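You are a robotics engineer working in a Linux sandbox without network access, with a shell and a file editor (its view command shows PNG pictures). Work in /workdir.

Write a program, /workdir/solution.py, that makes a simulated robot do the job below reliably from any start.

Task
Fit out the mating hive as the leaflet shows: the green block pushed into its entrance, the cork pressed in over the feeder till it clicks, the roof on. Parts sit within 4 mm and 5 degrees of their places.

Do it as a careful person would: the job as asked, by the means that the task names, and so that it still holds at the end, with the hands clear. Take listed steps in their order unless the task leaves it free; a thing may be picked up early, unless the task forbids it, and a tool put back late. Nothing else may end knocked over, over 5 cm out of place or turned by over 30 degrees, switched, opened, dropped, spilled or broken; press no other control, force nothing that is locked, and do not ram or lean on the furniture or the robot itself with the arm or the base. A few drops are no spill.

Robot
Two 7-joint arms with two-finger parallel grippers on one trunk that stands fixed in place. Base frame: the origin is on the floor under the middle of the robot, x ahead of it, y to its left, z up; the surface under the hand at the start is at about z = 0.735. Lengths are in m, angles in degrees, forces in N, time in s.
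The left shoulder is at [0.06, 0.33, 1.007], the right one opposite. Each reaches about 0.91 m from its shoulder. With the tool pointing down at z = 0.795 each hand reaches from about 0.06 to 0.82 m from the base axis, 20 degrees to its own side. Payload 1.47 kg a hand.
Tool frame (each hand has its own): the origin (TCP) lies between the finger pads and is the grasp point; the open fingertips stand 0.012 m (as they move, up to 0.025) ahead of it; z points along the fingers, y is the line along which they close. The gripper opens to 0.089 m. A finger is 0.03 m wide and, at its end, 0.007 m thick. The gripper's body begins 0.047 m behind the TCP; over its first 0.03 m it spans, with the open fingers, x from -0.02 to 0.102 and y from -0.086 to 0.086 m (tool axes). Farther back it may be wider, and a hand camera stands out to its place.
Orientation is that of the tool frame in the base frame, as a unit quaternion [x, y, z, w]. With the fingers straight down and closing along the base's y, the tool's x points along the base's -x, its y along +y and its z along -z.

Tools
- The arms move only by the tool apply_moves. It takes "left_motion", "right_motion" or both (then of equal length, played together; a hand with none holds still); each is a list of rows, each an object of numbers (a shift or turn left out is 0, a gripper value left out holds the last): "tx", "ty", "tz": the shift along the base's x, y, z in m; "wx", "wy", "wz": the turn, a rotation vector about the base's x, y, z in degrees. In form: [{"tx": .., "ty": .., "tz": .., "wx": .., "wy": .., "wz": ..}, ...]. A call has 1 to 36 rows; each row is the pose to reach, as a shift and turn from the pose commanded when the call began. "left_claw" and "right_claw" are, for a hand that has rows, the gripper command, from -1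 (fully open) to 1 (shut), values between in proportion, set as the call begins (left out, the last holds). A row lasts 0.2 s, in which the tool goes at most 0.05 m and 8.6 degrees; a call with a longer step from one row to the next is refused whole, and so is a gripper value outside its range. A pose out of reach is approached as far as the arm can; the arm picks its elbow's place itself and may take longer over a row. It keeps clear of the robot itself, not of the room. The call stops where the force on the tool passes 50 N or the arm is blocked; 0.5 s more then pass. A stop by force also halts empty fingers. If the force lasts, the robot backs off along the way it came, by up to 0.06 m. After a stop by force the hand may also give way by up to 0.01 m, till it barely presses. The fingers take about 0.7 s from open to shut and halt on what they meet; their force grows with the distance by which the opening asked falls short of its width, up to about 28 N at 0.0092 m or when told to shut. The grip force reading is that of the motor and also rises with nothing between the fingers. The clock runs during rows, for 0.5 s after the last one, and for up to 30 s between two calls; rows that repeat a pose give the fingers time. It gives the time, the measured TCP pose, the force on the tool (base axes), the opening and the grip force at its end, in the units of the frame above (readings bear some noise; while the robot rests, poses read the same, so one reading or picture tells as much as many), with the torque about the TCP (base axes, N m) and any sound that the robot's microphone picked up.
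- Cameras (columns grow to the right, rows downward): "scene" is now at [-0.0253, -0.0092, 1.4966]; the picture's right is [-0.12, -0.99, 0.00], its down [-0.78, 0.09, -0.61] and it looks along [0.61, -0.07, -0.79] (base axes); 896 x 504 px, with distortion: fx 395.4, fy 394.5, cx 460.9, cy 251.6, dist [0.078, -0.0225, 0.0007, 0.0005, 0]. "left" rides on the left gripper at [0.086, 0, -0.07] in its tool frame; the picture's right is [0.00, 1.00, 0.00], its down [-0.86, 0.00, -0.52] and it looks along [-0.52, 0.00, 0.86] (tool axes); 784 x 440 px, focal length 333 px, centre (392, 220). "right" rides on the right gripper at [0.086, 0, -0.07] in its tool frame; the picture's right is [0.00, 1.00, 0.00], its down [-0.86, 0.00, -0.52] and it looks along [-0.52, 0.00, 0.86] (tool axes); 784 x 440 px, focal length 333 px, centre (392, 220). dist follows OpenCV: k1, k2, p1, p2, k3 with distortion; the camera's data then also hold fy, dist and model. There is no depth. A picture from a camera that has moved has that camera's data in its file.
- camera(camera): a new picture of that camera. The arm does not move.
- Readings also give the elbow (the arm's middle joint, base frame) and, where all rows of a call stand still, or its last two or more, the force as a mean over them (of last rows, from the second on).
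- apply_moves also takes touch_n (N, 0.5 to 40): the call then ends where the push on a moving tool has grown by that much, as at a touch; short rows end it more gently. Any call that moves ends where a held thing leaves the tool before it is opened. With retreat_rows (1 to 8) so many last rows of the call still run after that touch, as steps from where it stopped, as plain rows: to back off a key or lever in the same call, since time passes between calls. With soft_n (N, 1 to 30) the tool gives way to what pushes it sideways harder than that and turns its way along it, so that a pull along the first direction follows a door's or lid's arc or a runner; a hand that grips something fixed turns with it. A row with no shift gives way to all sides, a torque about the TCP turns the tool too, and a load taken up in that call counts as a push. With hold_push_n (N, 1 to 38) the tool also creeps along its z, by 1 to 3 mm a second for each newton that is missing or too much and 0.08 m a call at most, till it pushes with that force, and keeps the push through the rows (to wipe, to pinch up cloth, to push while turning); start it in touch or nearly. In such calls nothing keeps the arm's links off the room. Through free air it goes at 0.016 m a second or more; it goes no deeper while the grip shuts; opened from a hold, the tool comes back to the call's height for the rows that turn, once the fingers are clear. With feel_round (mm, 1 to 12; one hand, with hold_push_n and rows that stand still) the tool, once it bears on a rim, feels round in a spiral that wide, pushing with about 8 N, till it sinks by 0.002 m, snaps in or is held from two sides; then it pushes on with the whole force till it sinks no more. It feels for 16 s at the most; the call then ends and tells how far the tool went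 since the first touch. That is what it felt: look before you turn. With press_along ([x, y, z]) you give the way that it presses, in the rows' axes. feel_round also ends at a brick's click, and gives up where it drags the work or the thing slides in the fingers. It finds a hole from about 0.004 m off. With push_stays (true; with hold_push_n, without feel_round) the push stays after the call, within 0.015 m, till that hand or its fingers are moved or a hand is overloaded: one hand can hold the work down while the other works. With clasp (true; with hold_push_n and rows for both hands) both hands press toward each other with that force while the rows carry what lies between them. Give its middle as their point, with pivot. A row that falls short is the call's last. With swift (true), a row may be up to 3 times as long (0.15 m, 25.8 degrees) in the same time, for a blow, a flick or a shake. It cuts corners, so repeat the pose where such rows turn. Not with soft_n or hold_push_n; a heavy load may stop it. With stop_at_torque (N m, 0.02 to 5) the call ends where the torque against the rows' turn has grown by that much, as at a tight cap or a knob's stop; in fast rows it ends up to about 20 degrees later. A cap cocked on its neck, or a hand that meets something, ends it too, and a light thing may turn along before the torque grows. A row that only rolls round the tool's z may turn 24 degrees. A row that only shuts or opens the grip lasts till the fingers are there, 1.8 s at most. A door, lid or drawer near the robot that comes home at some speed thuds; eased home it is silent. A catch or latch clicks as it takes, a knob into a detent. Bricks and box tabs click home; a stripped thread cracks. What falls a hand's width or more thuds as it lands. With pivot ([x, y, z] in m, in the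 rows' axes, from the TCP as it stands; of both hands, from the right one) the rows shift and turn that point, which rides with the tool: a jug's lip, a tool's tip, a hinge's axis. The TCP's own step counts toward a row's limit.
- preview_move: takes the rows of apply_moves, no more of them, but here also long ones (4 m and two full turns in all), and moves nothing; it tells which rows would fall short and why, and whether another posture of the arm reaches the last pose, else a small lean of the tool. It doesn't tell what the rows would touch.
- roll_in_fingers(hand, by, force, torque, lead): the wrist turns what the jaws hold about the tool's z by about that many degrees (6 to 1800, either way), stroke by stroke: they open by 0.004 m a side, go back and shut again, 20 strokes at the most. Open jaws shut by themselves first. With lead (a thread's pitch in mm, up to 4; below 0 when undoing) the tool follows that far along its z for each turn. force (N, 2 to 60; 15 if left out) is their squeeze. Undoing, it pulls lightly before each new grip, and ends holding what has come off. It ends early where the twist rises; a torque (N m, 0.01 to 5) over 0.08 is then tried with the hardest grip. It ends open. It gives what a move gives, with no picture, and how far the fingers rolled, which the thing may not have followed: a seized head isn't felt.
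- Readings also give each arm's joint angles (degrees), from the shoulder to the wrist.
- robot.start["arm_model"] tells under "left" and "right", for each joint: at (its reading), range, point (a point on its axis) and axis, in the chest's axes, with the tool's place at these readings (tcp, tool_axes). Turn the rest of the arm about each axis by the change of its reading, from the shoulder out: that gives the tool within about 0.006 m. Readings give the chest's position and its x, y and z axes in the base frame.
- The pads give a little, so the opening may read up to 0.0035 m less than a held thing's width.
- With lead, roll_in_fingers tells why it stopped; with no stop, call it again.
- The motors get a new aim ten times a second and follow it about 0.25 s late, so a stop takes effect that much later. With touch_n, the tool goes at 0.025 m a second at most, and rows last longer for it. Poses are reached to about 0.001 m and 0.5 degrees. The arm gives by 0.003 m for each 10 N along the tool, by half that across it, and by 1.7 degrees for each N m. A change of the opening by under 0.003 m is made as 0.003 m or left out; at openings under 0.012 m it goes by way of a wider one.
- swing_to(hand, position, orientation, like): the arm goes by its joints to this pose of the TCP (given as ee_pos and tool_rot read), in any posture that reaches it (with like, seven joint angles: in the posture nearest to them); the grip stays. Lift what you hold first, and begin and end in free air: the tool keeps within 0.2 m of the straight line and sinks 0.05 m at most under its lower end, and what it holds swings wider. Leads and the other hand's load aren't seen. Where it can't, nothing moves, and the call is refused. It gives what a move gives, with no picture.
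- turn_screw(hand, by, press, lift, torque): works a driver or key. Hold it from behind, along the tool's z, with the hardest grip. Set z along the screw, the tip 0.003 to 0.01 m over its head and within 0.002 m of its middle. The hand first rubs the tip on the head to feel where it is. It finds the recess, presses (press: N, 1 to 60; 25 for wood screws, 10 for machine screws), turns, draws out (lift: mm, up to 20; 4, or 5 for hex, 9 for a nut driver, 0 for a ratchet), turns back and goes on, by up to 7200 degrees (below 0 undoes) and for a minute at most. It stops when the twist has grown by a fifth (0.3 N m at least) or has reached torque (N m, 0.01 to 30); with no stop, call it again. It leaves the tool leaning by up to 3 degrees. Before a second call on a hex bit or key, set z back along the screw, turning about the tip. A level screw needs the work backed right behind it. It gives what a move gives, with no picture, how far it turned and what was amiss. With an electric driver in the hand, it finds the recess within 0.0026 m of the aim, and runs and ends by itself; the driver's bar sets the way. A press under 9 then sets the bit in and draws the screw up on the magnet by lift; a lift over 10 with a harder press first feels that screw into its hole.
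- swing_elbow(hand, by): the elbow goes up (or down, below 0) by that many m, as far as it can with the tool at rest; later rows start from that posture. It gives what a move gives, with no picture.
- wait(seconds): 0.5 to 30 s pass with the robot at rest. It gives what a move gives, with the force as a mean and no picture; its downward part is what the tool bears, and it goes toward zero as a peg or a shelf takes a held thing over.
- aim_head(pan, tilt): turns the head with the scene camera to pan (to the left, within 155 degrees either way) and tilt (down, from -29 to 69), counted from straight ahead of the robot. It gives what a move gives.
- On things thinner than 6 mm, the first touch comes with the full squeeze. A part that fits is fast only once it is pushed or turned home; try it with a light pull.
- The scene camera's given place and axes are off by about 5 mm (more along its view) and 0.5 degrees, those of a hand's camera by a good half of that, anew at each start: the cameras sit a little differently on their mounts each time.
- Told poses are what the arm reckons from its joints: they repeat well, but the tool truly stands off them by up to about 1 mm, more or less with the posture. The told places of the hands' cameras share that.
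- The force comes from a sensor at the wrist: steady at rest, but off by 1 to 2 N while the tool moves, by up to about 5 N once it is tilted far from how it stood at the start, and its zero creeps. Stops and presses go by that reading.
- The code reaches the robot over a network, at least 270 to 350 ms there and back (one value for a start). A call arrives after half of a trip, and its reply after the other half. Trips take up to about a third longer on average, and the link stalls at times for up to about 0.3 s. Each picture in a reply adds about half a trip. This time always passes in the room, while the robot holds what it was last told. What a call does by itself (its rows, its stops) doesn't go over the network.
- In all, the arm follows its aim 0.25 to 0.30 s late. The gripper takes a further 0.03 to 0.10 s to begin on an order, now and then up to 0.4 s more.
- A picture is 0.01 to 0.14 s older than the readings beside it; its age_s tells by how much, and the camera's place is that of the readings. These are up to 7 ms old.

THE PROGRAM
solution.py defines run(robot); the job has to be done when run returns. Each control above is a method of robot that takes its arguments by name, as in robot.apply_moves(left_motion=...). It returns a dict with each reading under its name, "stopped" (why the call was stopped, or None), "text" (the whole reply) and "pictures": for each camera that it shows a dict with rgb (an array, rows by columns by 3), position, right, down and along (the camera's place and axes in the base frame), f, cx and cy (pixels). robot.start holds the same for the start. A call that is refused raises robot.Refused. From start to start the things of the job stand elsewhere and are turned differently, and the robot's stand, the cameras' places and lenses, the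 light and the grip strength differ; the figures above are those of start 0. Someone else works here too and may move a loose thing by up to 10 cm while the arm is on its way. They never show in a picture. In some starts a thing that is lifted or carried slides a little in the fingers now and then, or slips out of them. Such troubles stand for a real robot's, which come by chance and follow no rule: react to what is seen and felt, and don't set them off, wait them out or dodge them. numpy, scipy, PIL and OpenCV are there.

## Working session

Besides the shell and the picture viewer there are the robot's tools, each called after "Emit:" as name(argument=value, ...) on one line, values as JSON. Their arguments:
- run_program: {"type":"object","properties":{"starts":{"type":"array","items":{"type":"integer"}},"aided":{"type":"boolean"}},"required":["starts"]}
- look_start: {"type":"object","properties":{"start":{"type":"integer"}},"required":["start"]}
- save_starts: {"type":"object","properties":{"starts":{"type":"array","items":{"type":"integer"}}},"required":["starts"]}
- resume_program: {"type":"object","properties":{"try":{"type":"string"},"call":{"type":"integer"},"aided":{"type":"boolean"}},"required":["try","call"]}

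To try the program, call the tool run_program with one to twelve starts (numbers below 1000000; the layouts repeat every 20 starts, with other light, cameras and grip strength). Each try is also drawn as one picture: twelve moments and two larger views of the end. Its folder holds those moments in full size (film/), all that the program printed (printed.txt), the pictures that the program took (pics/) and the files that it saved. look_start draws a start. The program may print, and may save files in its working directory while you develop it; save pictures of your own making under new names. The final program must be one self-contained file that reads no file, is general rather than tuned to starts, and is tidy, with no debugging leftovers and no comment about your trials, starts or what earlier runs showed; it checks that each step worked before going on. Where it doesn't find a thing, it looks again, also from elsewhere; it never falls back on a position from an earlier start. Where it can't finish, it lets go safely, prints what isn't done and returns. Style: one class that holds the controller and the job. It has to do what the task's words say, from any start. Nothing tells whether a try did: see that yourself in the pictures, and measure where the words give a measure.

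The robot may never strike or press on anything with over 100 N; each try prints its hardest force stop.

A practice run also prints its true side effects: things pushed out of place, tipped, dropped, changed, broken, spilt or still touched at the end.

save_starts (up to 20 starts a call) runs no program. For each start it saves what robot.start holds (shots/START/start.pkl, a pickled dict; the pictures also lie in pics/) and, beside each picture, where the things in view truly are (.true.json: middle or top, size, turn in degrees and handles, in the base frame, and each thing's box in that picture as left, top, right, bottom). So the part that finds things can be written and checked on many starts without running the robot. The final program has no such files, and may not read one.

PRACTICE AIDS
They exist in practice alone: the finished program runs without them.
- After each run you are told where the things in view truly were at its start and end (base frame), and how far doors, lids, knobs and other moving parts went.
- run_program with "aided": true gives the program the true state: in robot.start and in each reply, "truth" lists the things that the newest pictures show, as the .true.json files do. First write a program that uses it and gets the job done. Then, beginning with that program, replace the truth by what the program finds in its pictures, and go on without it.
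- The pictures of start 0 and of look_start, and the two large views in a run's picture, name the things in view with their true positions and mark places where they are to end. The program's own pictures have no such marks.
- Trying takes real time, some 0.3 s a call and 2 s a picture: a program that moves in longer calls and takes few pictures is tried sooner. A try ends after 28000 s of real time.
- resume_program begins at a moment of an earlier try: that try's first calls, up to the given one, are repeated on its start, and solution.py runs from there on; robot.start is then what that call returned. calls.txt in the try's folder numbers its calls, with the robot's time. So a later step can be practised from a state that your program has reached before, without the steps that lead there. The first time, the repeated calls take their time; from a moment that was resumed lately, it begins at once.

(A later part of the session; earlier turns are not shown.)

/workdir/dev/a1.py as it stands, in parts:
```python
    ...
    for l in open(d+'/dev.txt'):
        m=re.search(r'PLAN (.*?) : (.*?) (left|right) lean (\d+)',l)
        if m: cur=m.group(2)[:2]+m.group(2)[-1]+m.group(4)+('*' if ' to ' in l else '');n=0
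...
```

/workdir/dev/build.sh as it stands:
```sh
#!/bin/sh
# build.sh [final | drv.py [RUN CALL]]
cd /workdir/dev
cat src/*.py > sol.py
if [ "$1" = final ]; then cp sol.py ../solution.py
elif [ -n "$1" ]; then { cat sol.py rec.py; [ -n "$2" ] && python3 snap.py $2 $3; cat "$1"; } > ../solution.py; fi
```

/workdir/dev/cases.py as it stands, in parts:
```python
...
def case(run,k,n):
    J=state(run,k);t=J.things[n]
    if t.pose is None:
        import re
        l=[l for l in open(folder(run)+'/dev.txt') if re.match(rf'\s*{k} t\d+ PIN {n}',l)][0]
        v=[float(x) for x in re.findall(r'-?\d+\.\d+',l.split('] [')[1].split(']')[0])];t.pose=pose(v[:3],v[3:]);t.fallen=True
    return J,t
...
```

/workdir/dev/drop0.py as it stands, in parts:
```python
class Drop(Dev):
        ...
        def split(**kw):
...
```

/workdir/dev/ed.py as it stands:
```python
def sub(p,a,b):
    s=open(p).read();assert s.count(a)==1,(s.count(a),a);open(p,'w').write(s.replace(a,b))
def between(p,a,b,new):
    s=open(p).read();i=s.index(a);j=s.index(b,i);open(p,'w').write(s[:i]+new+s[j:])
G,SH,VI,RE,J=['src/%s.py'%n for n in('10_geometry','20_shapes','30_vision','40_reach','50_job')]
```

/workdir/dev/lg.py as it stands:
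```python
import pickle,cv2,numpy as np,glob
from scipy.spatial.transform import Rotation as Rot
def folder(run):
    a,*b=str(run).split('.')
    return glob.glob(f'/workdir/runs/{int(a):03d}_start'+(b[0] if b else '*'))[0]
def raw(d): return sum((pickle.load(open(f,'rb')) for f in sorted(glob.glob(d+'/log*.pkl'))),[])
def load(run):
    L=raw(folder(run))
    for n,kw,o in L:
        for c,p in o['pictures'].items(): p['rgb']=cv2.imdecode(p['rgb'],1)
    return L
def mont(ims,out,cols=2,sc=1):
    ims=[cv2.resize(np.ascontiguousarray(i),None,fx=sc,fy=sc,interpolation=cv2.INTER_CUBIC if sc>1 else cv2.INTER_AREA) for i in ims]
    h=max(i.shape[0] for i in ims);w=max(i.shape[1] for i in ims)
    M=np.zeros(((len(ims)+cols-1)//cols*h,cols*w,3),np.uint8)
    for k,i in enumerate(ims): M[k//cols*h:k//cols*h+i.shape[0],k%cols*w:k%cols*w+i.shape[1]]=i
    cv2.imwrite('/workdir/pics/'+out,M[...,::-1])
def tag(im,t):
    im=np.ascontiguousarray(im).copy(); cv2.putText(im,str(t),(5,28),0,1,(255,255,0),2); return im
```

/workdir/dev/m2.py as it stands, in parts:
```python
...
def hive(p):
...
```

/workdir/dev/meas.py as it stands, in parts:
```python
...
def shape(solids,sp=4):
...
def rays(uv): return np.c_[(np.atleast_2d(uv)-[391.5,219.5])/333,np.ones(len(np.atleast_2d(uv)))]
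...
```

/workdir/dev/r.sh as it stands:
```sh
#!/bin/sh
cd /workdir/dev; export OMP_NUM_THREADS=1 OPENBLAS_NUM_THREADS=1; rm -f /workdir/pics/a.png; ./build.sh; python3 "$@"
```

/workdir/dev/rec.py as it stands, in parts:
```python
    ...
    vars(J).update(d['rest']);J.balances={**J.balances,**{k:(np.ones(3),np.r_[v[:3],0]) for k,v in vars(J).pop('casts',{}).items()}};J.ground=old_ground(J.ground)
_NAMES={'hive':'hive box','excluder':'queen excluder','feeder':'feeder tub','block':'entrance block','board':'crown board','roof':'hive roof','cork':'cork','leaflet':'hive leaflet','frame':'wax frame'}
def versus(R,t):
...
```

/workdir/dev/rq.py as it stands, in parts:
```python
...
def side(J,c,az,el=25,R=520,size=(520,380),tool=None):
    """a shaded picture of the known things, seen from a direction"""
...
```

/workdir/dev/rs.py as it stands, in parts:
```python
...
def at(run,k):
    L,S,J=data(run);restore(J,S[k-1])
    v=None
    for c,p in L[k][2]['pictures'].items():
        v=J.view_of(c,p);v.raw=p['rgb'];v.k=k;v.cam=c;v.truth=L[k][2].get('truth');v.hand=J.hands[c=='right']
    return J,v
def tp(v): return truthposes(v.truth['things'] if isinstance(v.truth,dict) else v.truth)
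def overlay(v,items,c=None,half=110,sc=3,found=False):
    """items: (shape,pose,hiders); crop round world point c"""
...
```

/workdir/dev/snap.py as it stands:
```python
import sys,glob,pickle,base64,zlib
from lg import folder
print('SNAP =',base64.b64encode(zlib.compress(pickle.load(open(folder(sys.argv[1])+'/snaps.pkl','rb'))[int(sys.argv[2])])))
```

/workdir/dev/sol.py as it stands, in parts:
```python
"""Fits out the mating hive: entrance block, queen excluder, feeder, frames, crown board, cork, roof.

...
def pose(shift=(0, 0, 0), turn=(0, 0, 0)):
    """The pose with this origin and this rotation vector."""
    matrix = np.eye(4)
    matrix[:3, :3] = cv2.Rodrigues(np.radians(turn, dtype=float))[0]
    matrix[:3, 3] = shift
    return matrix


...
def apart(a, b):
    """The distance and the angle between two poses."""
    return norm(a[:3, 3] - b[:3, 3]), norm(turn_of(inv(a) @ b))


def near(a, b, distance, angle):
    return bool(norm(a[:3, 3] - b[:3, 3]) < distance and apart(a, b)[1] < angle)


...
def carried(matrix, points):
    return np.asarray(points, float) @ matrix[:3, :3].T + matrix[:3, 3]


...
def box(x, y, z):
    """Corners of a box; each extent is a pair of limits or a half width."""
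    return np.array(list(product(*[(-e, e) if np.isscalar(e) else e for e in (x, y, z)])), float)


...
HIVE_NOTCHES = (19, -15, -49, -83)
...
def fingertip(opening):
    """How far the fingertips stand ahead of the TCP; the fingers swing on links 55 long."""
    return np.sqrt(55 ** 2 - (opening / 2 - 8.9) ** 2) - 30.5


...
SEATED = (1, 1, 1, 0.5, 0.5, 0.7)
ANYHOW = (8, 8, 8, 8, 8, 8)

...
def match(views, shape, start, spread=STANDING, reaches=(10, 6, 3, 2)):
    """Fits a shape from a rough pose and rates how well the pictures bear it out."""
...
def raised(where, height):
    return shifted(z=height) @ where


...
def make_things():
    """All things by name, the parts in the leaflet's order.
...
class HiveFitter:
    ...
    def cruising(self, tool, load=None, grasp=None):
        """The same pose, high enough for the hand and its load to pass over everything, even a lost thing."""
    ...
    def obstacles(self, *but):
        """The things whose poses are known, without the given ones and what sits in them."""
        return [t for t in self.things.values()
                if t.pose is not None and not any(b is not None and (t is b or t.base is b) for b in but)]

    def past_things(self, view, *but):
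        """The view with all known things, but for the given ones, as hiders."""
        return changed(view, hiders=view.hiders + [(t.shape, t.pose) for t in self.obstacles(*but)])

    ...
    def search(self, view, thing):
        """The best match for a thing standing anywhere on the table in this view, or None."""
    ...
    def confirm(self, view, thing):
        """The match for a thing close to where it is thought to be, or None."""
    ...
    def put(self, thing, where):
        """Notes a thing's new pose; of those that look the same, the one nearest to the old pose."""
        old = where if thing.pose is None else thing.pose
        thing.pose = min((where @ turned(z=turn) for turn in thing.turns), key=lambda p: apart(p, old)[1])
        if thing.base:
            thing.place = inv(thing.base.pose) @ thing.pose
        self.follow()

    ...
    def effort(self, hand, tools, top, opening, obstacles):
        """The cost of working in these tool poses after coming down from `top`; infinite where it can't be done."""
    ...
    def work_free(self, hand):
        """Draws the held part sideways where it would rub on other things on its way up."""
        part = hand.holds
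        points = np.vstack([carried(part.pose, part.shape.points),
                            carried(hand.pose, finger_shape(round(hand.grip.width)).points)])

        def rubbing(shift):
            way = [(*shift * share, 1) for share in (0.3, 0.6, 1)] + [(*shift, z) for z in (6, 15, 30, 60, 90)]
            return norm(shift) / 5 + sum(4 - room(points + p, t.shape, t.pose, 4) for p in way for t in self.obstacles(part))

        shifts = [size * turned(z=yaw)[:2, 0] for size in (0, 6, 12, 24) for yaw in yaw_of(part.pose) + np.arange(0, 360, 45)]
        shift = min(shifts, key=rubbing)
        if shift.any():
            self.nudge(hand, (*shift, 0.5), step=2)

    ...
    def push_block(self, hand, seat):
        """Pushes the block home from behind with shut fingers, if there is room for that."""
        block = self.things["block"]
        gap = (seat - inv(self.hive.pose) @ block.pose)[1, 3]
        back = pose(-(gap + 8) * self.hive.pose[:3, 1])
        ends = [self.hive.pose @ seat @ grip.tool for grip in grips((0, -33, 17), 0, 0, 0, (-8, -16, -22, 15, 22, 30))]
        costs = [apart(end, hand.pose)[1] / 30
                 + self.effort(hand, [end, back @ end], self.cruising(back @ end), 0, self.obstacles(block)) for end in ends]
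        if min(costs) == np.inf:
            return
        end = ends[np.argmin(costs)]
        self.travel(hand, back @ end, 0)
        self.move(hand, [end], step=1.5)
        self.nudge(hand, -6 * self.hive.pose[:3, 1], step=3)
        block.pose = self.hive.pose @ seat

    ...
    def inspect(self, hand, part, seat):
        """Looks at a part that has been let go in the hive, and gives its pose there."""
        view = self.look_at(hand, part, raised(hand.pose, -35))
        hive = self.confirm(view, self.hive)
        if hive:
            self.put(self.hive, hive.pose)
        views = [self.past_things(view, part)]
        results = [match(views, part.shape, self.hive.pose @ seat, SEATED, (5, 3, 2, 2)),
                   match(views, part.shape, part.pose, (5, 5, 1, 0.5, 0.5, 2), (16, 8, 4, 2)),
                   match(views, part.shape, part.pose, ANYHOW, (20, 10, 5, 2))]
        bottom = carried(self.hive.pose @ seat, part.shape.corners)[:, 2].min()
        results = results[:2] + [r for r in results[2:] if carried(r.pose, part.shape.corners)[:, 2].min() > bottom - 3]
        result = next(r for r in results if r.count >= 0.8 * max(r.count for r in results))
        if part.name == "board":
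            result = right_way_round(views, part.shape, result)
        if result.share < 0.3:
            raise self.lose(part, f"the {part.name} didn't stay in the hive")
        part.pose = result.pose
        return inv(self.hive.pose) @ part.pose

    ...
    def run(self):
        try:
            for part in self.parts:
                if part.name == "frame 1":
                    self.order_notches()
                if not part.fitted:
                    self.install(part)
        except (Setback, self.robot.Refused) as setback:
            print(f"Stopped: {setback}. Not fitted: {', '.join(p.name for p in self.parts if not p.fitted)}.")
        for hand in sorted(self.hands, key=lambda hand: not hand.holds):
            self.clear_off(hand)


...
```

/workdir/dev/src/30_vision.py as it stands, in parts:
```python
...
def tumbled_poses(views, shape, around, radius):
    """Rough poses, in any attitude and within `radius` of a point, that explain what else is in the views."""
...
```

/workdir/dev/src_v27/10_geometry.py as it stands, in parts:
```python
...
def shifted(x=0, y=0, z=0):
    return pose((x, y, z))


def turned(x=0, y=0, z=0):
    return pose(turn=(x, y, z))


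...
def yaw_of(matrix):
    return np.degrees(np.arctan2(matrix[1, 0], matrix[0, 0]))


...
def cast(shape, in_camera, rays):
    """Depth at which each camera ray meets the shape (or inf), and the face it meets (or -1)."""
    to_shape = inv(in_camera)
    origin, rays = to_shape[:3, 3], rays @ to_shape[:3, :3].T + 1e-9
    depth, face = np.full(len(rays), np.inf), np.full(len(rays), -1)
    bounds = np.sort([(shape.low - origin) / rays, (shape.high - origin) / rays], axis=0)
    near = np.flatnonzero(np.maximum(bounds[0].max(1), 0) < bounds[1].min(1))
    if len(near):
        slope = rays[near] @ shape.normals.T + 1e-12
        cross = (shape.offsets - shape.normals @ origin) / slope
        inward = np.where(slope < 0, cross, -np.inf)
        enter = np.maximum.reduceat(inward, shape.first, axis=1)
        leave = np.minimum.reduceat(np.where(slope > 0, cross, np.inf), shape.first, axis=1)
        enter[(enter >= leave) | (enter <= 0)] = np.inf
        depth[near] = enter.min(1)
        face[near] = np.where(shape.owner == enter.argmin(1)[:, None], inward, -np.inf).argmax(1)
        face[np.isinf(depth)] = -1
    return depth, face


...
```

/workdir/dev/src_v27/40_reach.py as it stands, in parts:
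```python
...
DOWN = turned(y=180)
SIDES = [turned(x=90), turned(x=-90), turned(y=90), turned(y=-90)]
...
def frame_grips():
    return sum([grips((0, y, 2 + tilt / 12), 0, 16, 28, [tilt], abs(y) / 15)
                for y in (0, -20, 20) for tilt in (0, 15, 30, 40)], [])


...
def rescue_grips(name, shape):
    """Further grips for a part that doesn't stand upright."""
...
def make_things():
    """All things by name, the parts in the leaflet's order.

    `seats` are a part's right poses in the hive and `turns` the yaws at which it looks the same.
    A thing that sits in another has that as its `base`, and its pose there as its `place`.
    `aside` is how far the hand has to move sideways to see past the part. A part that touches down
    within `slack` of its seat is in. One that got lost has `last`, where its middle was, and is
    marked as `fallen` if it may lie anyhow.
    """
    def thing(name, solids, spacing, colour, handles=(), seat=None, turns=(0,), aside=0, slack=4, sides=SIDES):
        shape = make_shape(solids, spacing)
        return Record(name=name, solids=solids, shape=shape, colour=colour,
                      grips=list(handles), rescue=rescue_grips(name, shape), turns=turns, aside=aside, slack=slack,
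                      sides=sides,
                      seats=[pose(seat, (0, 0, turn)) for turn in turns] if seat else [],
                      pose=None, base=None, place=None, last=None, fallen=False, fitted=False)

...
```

```bash
cd /workdir/dev && cat > x.py <<'EOF'
from rs import *
ims=[]
for run,k in (('34.86',82),('34.87',82),('29.64',104),('34.78',56)):
    try: J,v=at(run,k)
    except Exception as e: print(run,e); continue
    if v is None: print(run,'no pic'); continue
    part=J.things['excluder'];seat=part.seats[0]
    seat=min(part.seats,key=lambda s:apart(J.hive.pose@s,part.pose)[1])
    h=J.confirm(v,J.hive);J.put(J.hive,h.pose)
    views=[J.past_things(v,part)]
    R=[match(views, part.shape, J.hive.pose @ seat, SEATED, (5, 3, 2, 2)),
       match(views, part.shape, part.pose, (5, 5, 1, 0.5, 0.5, 2), (16, 8, 4, 2)),
       match(views, part.shape, part.pose, ANYHOW, (20, 10, 5, 2))]
    print(run,'cam in hive',(inv(J.hive.pose)@v.pose)[:3,3])
    for r in R:
        P=inv(J.hive.pose)@r.pose;print('  ',P[:3,3],r.count,r.expected,round(r.colour,2))
    for r in R[:2]: ims.append(overlay(v,[(part.shape,r.pose,views[0].hiders)],c=carried(r.pose,(0,0,-30)),half=(110,70),sc=4))
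mont(ims,'a.png',2,0.8)
EOF
./r.sh x.py
```

```text
34.86 cam in hive [ 71.07  52.05 266.38]
   [ 45.11   0.4  114.75] 135 154 0.98
   [ 45.85   4.41 118.67] 174 201 0.96
   [ 45.77   3.54 118.33] 136 151 0.96
34.87 cam in hive [ 75.51  50.52 267.11]
   [ 44.86   0.43 114.83] 142 155 0.84
   [ 46.18   4.74 121.15] 183 203 0.82
   [ 45.7    2.72 118.81] 170 181 0.83
29.64 cam in hive [ -1.21  44.   265.84]
   [ 45.58   0.   115.13] 29 157 0.54
   [ 34.15   5.   120.93] 180 205 0.89
   [ 34.69   3.87 118.74] 180 205 0.9
34.78 cam in hive [119.7   40.68 235.39]
   [ 44.87  -0.1  114.22] 111 154 0.68
   [ 45.46   0.9  115.17] 106 159 0.67
   [ 45.42  -0.35 115.1 ] 108 160 0.68
```

View /workdir/pics/a.png

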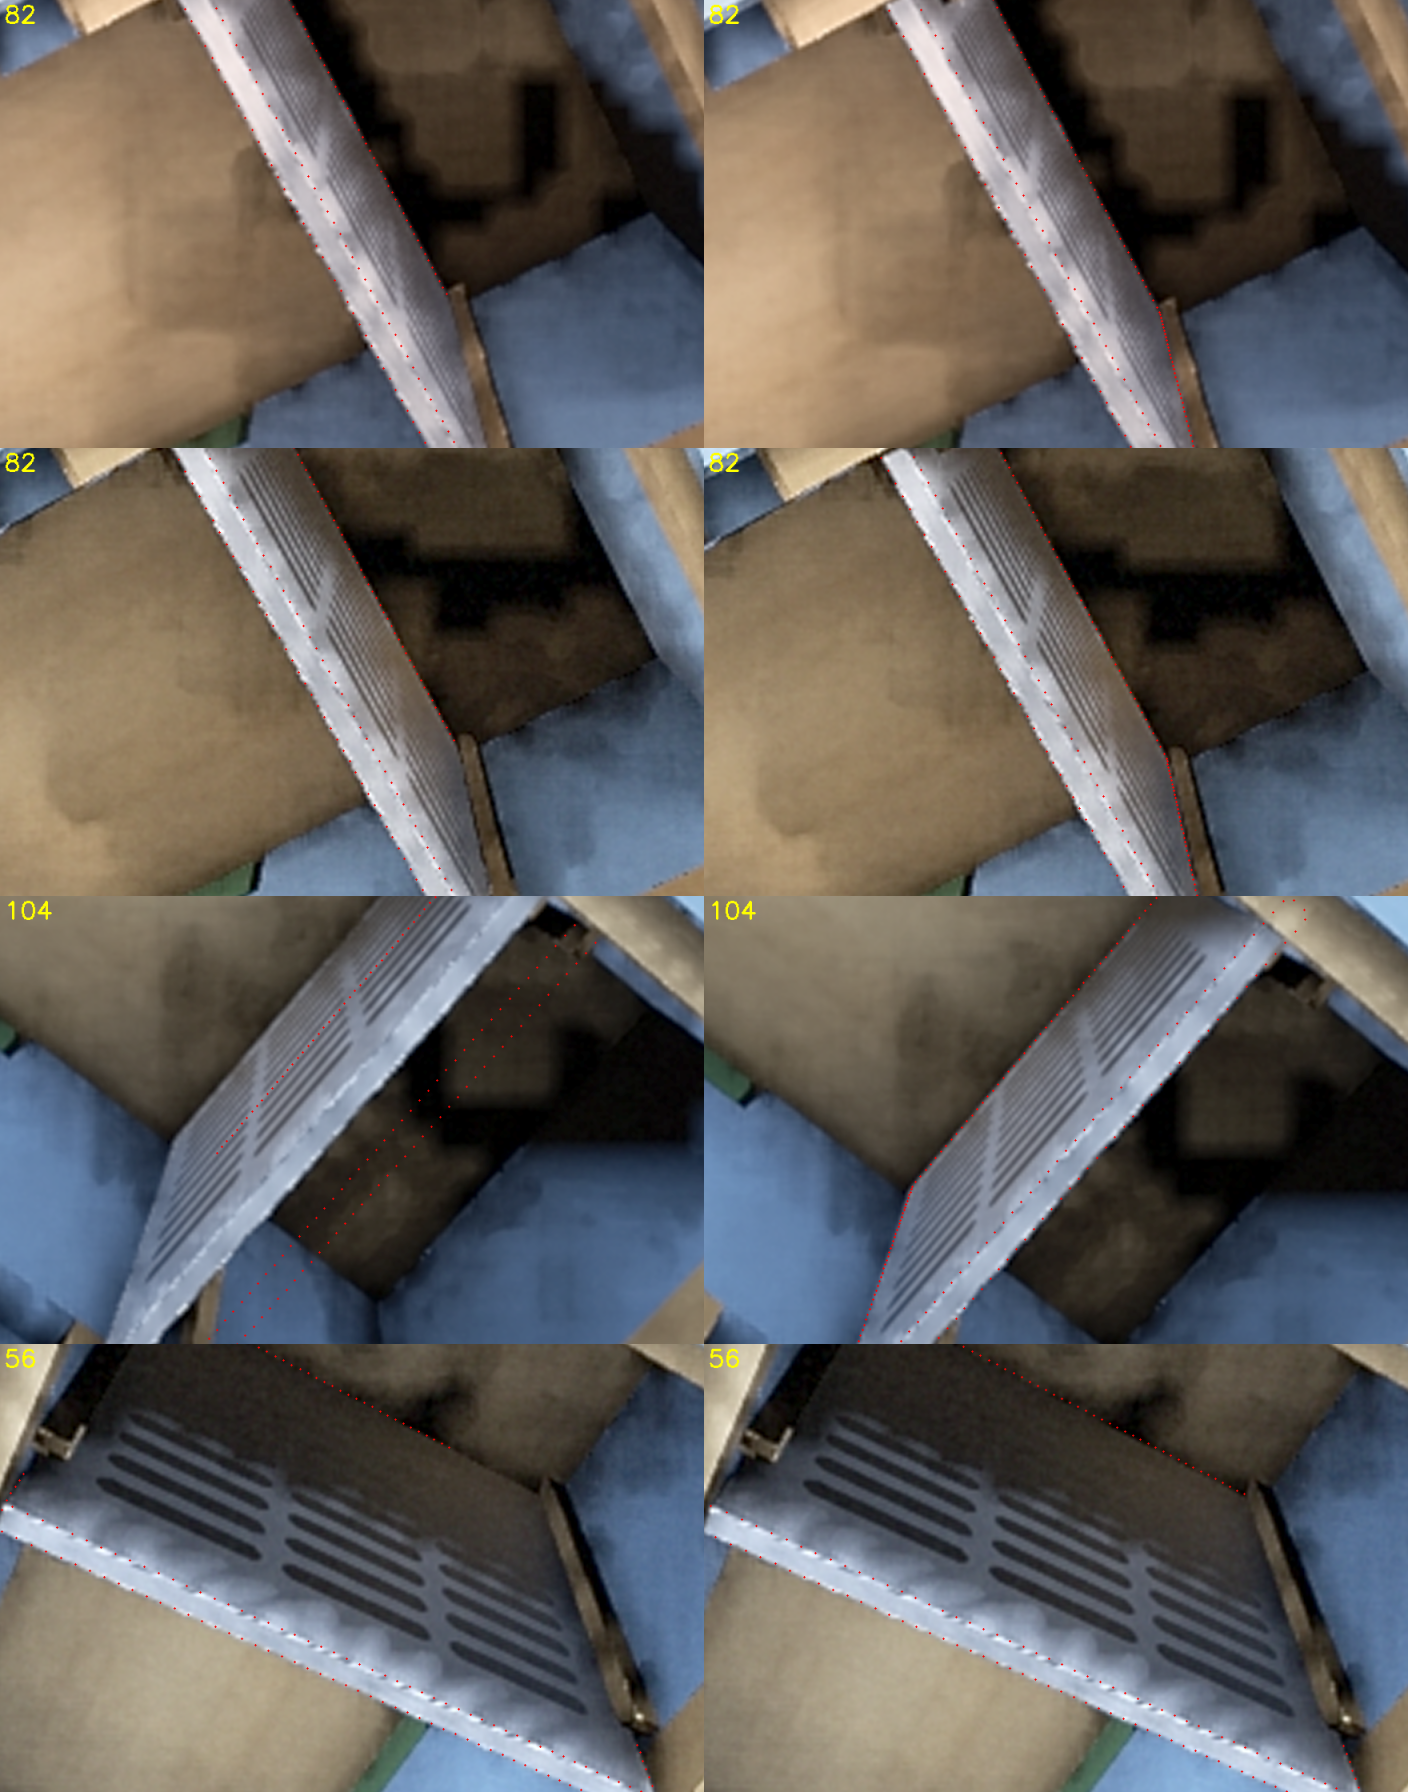

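```bash
cd /workdir/dev && cat > i1.py <<'EOF'
from rs import *
import re,glob,sys,os
NAMES={'hive':'hive box','excluder':'queen excluder','feeder':'feeder tub','block':'entrance block','board':'crown board','roof':'hive roof','cork':'cork','frame':'wax frame'}
out=[]
dirs=[d for d in sorted(glob.glob('/workdir/runs/0*')) if int(os.path.basename(d)[:3]) in (20,21,26,27,29,34)][int(sys.argv[1])::2]
for d in dirs:
    run='%d.%s'%(int(os.path.basename(d)[:3]),d.split('start')[1]);name=None
    for line in open(d+'/dev.txt'):
        m=re.search(r'PLAN (.*?) :',line)
        if m: name=m.group(1)
        m=re.match(r'\s+(\d+) t\d+ inspect',line)
        if not m: continue
        k=int(m.group(1))
        try: J,v=at(run,k)
        except Exception as e: print(run,k,repr(e)); break
        if v is None or not v.truth: continue
        part=J.things[name]
        if part.pose is None or J.hive.pose is None: continue
        seat=min(part.seats,key=lambda s:apart(J.hive.pose@s,part.pose)[1])
        h=J.confirm(v,J.hive)
        if h: J.put(J.hive,h.pose)
        views=[J.past_things(v,part)];S=J.hive.pose@seat
        level=raised(part.pose,(S-part.pose)[2,3])
        R=[match(views, part.shape, S, SEATED, (5, 3, 2, 2)),
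           match(views, part.shape, part.pose, (5, 5, 1, 0.5, 0.5, 2), (16, 8, 4, 2)),
           match(views, part.shape, part.pose, ANYHOW, (20, 10, 5, 2)),
           match(views, part.shape, level, (5, 5, 1, 0.5, 0.5, 2), (16, 8, 4, 2)),
           match(views, part.shape, level, ANYHOW, (20, 10, 5, 2))]
        T=v.truth['things'] if isinstance(v.truth,dict) else v.truth
        P=tp(v);c=carried(S,part.shape.middle)
        X=[x for x in T if x['name']==NAMES[name.split()[0]]]
        if not X or 'hive' not in P: continue
        x=min(X,key=lambda x:norm(np.array(x['centre'])*1000-c))
        off=carried(inv(P['hive']),np.array(x['centre'])*1000)-carried(seat,part.shape.middle)
        out.append(dict(run=run,k=k,name=name,off=off,tilt=x['tilt'],seat=seat,R=[(inv(J.hive.pose)@r.pose,r.count,r.expected,r.colour) for r in R],believed=inv(J.hive.pose)@part.pose))
pickle.dump(out,open(f'i1_{sys.argv[1]}.pkl','wb'));print(len(out))
EOF
./build.sh; export OMP_NUM_THREADS=1 OPENBLAS_NUM_THREADS=1; (python3 i1.py 0 > o1.txt 2>&1 &) ; timeout 560 python3 i1.py 1 | tail; sleep 10; tail o1.txt
```

```text
21.21 87 IndexError('list index out of range')
21.36 62 IndexError('list index out of range')
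279
```

```bash
cd /workdir/dev && sleep 30; cat o1.txt; cat > i2.py <<'EOF'
from rs import *
D=sum((pickle.load(open(f'i1_{i}.pkl','rb')) for i in (0,1)),[])
from collections import Counter
T=make_things()
def verdict(d,idx,rule):
    part=T[d['name']];seat=d['seat']
    R=[Record(pose=d['R'][i][0],count=d['R'][i][1],expected=d['R'][i][2],share=d['R'][i][1]/max(1,d['R'][i][2])) for i in idx]
    bottom=carried(seat,part.shape.corners)[:,2].min()
    R=R[:2]+[r for r in R[2:] if carried(r.pose,part.shape.corners)[:,2].min()>bottom-3]
    r=rule(R);place=raised(r.pose,max(0,(seat-r.pose)[2,3]))
    cocked=part.aside and np.ptp(carried(place,box(100,60,[0]))[:,2])>4
    return r.share>=.3 and near(place,seat,3.5,181 if d['name']=='cork' else 4) and not cocked,r
old=lambda R:next(r for r in R if r.count>=.8*max(r.count for r in R))
def new(R):
    b=max(R,key=lambda r:r.count)
    return next(r for r in R if r.count>=.8*b.count or r.share>=.9*b.share and r.count>=.6*b.count)
for nm,idx,rule in (('old',(0,1,2),old),('level',(0,3,4),old),('level2',(0,3,2),old),('share',(0,1,2),new),('both',(0,3,2),new)):
    C=Counter();print(nm)
    for d in D:
        if d['name']=='cork': continue
        good=norm(d['off'])<3.6 and d['tilt']<4
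        ok,r=verdict(d,idx,rule);C[good,bool(ok)]+=1
        if good!=ok: print('   ',d['run'],d['k'],d['name'],'true',d['off'],d['tilt'],'ok' if ok else 'alarm',(r.pose-d['seat'])[:3,3],[(x[1],x[2]) for x in d['R']])
    print('  ',dict(C))
EOF
./r.sh i2.py
```

```text
20.20 37 IndexError('list index out of range')
20.31 72 IndexError('list index out of range')
291
old
    34.86 82 excluder true [-0.2   0.35 -0.5 ] 0 alarm [0.85 4.41 3.67] [(np.int64(135), np.int64(154)), (np.int64(174), np.int64(201)), (np.int64(136), np.int64(151)), (np.int64(138), np.int64(155)), (np.int64(176), np.int64(201))]
    34.87 82 excluder true [ 0.31  0.59 -0.5 ] 0 alarm [1.18 4.74 6.15] [(np.int64(142), np.int64(155)), (np.int64(183), np.int64(203)), (np.int64(170), np.int64(181)), (np.int64(144), np.int64(156)), (np.int64(117), np.int64(234))]
   {(True, True): 506, (np.False_, False): 7, (True, False): 2}
level
   {(True, True): 508, (np.False_, False): 7}
level2
   {(True, True): 508, (np.False_, False): 7}
share
   {(True, True): 508, (np.False_, False): 7}
both
   {(True, True): 508, (np.False_, False): 7}
```

```bash
cd /workdir/dev && cp -r src src_v34 && cat > e.py <<'EOF'
from ed import *
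sub(J,'''        views = [self.past_things(view, part)]
        results = [match(views, part.shape, self.hive.pose @ seat, SEATED, (5, 3, 2, 2)),
                   match(views, part.shape, part.pose, (5, 5, 1, 0.5, 0.5, 2), (16, 8, 4, 2)),
                   match(views, part.shape, part.pose, ANYHOW, (20, 10, 5, 2))]
        bottom = carried(self.hive.pose @ seat, part.shape.corners)[:, 2].min()
''','''        views, home = [self.past_things(view, part)], self.hive.pose @ seat
        results = [match(views, part.shape, home, SEATED, (5, 3, 2, 2)),
                   match(views, part.shape, raised(part.pose, (home - part.pose)[2, 3]), BESIDE, (16, 8, 4, 2)),
                   match(views, part.shape, part.pose, ANYHOW, (20, 10, 5, 2))]
        bottom = carried(home, part.shape.corners)[:, 2].min()
''')
sub(VI,'ANYHOW = (8','BESIDE = (5, 5, 1, 0.5, 0.5, 2)\nANYHOW = (8')
EOF
python3 e.py; ./build.sh; awk 'length>120{print FILENAME":"FNR": "length": "$0}' src/*.py
```

```text
src/40_reach.py:85: 121:     return [Record(tool=pose(point) @ turned(z=across + flip) @ DOWN @ turned(y=tilt) @ shifted(z=10 - fingertip(width)),
src/40_reach.py:127: 123:     """Grips on one of a frame's bars, which runs along the given axis. They come from a face and stop short of the wax."""
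src/40_reach.py:186: 122:         *[thing(f"frame {k}", frame_solids(), 2.5, "pine", frame_grips(), (x, 0, 116), (0, 180), slack=7, sides=SIDES[2:])
src/50_job.py:161: 122:         if hand.holds and (hand.opening < max(hand.grip.width - 6, 0.6) or "left the tool" in str(self.reply["stopped"])):
src/50_job.py:384: 127:         close, far = ([pose(carried(where, part.shape.middle)) for where in tumbled_poses(overviews, part.shape, part.last, r)]
src/50_job.py:640: 125:             return norm(shift) / 5 + sum(4 - room(points + p, t.shape, t.pose, 4) for p in way for t in self.obstacles(part))
src/50_job.py:642: 126:         shifts = [size * turned(z=yaw)[:2, 0] for size in (0, 6, 12, 24) for yaw in yaw_of(part.pose) + np.arange(0, 360, 45)]
src/50_job.py:735: 125:                  + self.effort(hand, [end, back @ end], self.cruising(back @ end), 0, self.obstacles(block)) for end in ends]
```

```bash
cd /workdir/dev && cat > e.py <<'EOF'
from ed import *
sub(RE,'''    return [Record(tool=pose(point) @ turned(z=across + flip) @ DOWN @ turned(y=tilt) @ shifted(z=10 - fingertip(width)),
                   width=width, opening=opening, cost=cost + (tilt / 30) ** 2, slanted=False)
''','''    tcp = shifted(z=10 - fingertip(width))
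    return [Record(tool=pose(point) @ turned(z=across + flip) @ DOWN @ turned(y=tilt) @ tcp,
                   width=width, opening=opening, cost=cost + (tilt / 30) ** 2, slanted=False)
''')
sub(RE,'''"""Grips on one of a frame's bars, which runs along the given axis. They come from a face and stop short of the wax."""''',
'''"""Grips on a frame's bar that runs along the given axis. They come from a face and stop short of the wax."""''')
sub(RE,'''frame_grips(), (x, 0, 116), (0, 180), slack=7, sides=SIDES[2:])
          for k, x in enumerate(HIVE_NOTCHES, 1)],''','''frame_grips(),
                (x, 0, 116), (0, 180), slack=7, sides=SIDES[2:]) for k, x in enumerate(HIVE_NOTCHES, 1)],''')
sub(RE,'''        return Record(name=name, solids=solids, shape=shape, colour=colour,
                      grips=list(handles), rescue=rescue_grips(name, shape), turns=turns, aside=aside, slack=slack,
                      sides=sides,
''','''        return Record(name=name, solids=solids, shape=shape, colour=colour, turns=turns, sides=sides,
                      grips=list(handles), rescue=rescue_grips(name, shape), aside=aside, slack=slack,
''')
sub(RE,'''    `seats` are a part's right poses in the hive and `turns` the yaws at which it looks the same.
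    A thing that sits in another has that as its `base`, and its pose there as its `place`.
    `aside` is how far the hand has to move sideways to see past the part. A part that touches down
    within `slack` of its seat is in. One that got lost has `last`, where its middle was, and is
    marked as `fallen` if it may lie anyhow.
''','''    `seats` are a part's right poses in the hive, `turns` the yaws at which it looks the same and
    `sides` the turns that lay it on a side. A thing that sits in another has that as its `base`, and
    its pose there as its `place`. `aside` is how far the hand has to move sideways to see past the
    part. A part that touches down within `slack` of its seat is in. One that got lost has `last`,
    where its middle was, and is marked as `fallen` if it may lie anyhow.
''')
sub(J,'''        if hand.holds and (hand.opening < max(hand.grip.width - 6, 0.6) or "left the tool" in str(self.reply["stopped"])):
''','''        told = "left the tool" in str(self.reply["stopped"])
        if hand.holds and (told or hand.opening < max(hand.grip.width - 6, 0.6)):
''')
sub(J,'''        close, far = ([pose(carried(where, part.shape.middle)) for where in tumbled_poses(overviews, part.shape, part.last, r)]
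                      for r in (200, 900))
''','''        close, far = ([pose(carried(where, part.shape.middle))
                       for where in tumbled_poses(overviews, part.shape, part.last, radius)] for radius in (200, 900))
''')
sub(J,'''        part = hand.holds
        points = np.vstack([carried(part.pose''','''        part, others = hand.holds, self.obstacles(hand.holds)
        points = np.vstack([carried(part.pose''')
sub(J,"for p in way for t in self.obstacles(part))","for p in way for t in others)")
sub(J,'''        shifts = [size * turned(z=yaw)[:2, 0] for size in (0, 6, 12, 24) for yaw in yaw_of(part.pose) + np.arange(0, 360, 45)]
        shift = min(shifts, key=rubbing)
''','''        ways = [turned(z=yaw_of(part.pose) + yaw)[:2, 0] for yaw in range(0, 360, 45)]
        shift = min((size * way for size in (0, 6, 12, 24) for way in ways), key=rubbing)
''')
sub(J,'''        costs = [apart(end, hand.pose)[1] / 30
                 + self.effort(hand, [end, back @ end], self.cruising(back @ end), 0, self.obstacles(block)) for end in ends]
''','''        costs = [self.effort(hand, [end, back @ end], self.cruising(back @ end), 0, self.obstacles(block))
                 + apart(end, hand.pose)[1] / 30 for end in ends]
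''')
sub(J,'''        except (Setback, self.robot.Refused) as setback:
            print(f"Stopped: {setback}. Not''','''        except Exception as trouble:  # Whatever it was, the hands have to let go and clear off.
            print(f"Stopped: {trouble}. Not''')
sub(G,'''    near = np.flatnonzero(np.maximum(bounds[0].max(1), 0) < bounds[1].min(1))
    if len(near):
        slope = rays[near] @''','''    close = np.flatnonzero(np.maximum(bounds[0].max(1), 0) < bounds[1].min(1))
    if len(close):
        slope = rays[close] @''')
sub(G,"depth[near] = enter","depth[close] = enter")
sub(G,"face[near] = np","face[close] = np")
EOF
python3 e.py; ./build.sh; awk 'length>120{print FILENAME":"FNR": "length": "$0}' src/*.py; tail -c 200 src/40_reach.py | cat -A | tail -3; tail -c 50 src/10_geometry.py | cat -A;  tail -c 50 src/30_vision.py | cat -A
cat > x.py <<'EOF'
import glob,re,os,pickle
from rq import *
for d in sorted(glob.glob('/workdir/runs/0*')):
    if int(os.path.basename(d)[:3]) not in (27,29,34): continue
    S=pickle.load(open(d+'/snaps.pkl','rb'));P=[pickle.loads(S[k])['things']['hive']['pose'] for k in sorted(S)];P=[p for p in P if p is not None]
    a,b=apart(P[0],P[-1])
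    if a>15 or b>8: print(os.path.basename(d),int(d.split('start')[1])%20,'%.0f mm %.0f deg'%(a,b))
EOF
./r.sh x.py
```

```text
    return things$
$
$
, axis=1)$
    return min(enough, outside.min())$
$
$
, 0, yaws[turn])) if scores.max() > 15 else None$
$
027_start55 15 2 mm 14 deg
027_start56 16 67 mm 29 deg
027_start60 0 22 mm 2 deg
027_start61 1 22 mm 0 deg
029_start65 5 1 mm 14 deg
029_start66 6 3 mm 14 degTraceback (most recent call last):
  File "/workdir/dev/x.py", line 6, in <module>
    a,b=apart(P[0],P[-1])
              ~^^^
IndexError: list index out of range
```

```bash
cd /workdir/dev && sed -i 's/    a,b=apart/    if not P: continue\n    a,b=apart/' x.py && ./r.sh x.py; grep -n "^# ------" -B3 sol.py | cat -A | cut -c1-90 | head -40
```

```text
027_start55 15 2 mm 14 deg
027_start56 16 67 mm 29 deg
027_start60 0 22 mm 2 deg
027_start61 1 22 mm 0 deg
029_start65 5 1 mm 14 deg
029_start66 6 3 mm 14 deg
029_start75 15 0 mm 14 deg
034_start76 16 56 mm 28 deg
034_start81 1 24 mm 0 deg
034_start85 5 3 mm 14 deg
034_start86 6 2 mm 14 deg
16-from scipy.spatial.transform import Rotation$
17-$
18-$
19:# ---------------------------------------------------------------- geometry$
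--$
133-    return min(enough, outside.min())$
134-$
135-$
136:# ---------------------------------------------------------------- the things$
--$
263-            ("black", np.vstack([box([20], 22, (-110, -67)), box([97], 15, (-100, -66)
264-                                 box([105], 15, (-95, -82))]))]$
265-$
266:# ---------------------------------------------------------------- vision$
--$
674-    turn, spot = np.unravel_index(scores.argmax(), scores.shape)$
675-    return pose(spots[spot] + (0, 0, TABLE), (0, 0, yaws[turn])) if scores.max() > 15 
676-$
677:# ---------------------------------------------------------------- the hand and its gr
--$
872-    return things$
873-$
874-$
875:# ---------------------------------------------------------------- the job$
```

```bash
cd /workdir/dev && echo >> src/20_shapes.py && echo >> src/30_vision.py && ./build.sh final && cd .. && python3 -c "import solution; print('ok')" && grep -n "truth\|open(\|print(" solution.py; wc -l solution.py; cp solution.py dev/final_v35.py
```

```text
ok
1786:            print(f"Stopped: {trouble}. Not fitted: {', '.join(p.name for p in self.parts if not p.fitted)}.")
1792 solution.py
```

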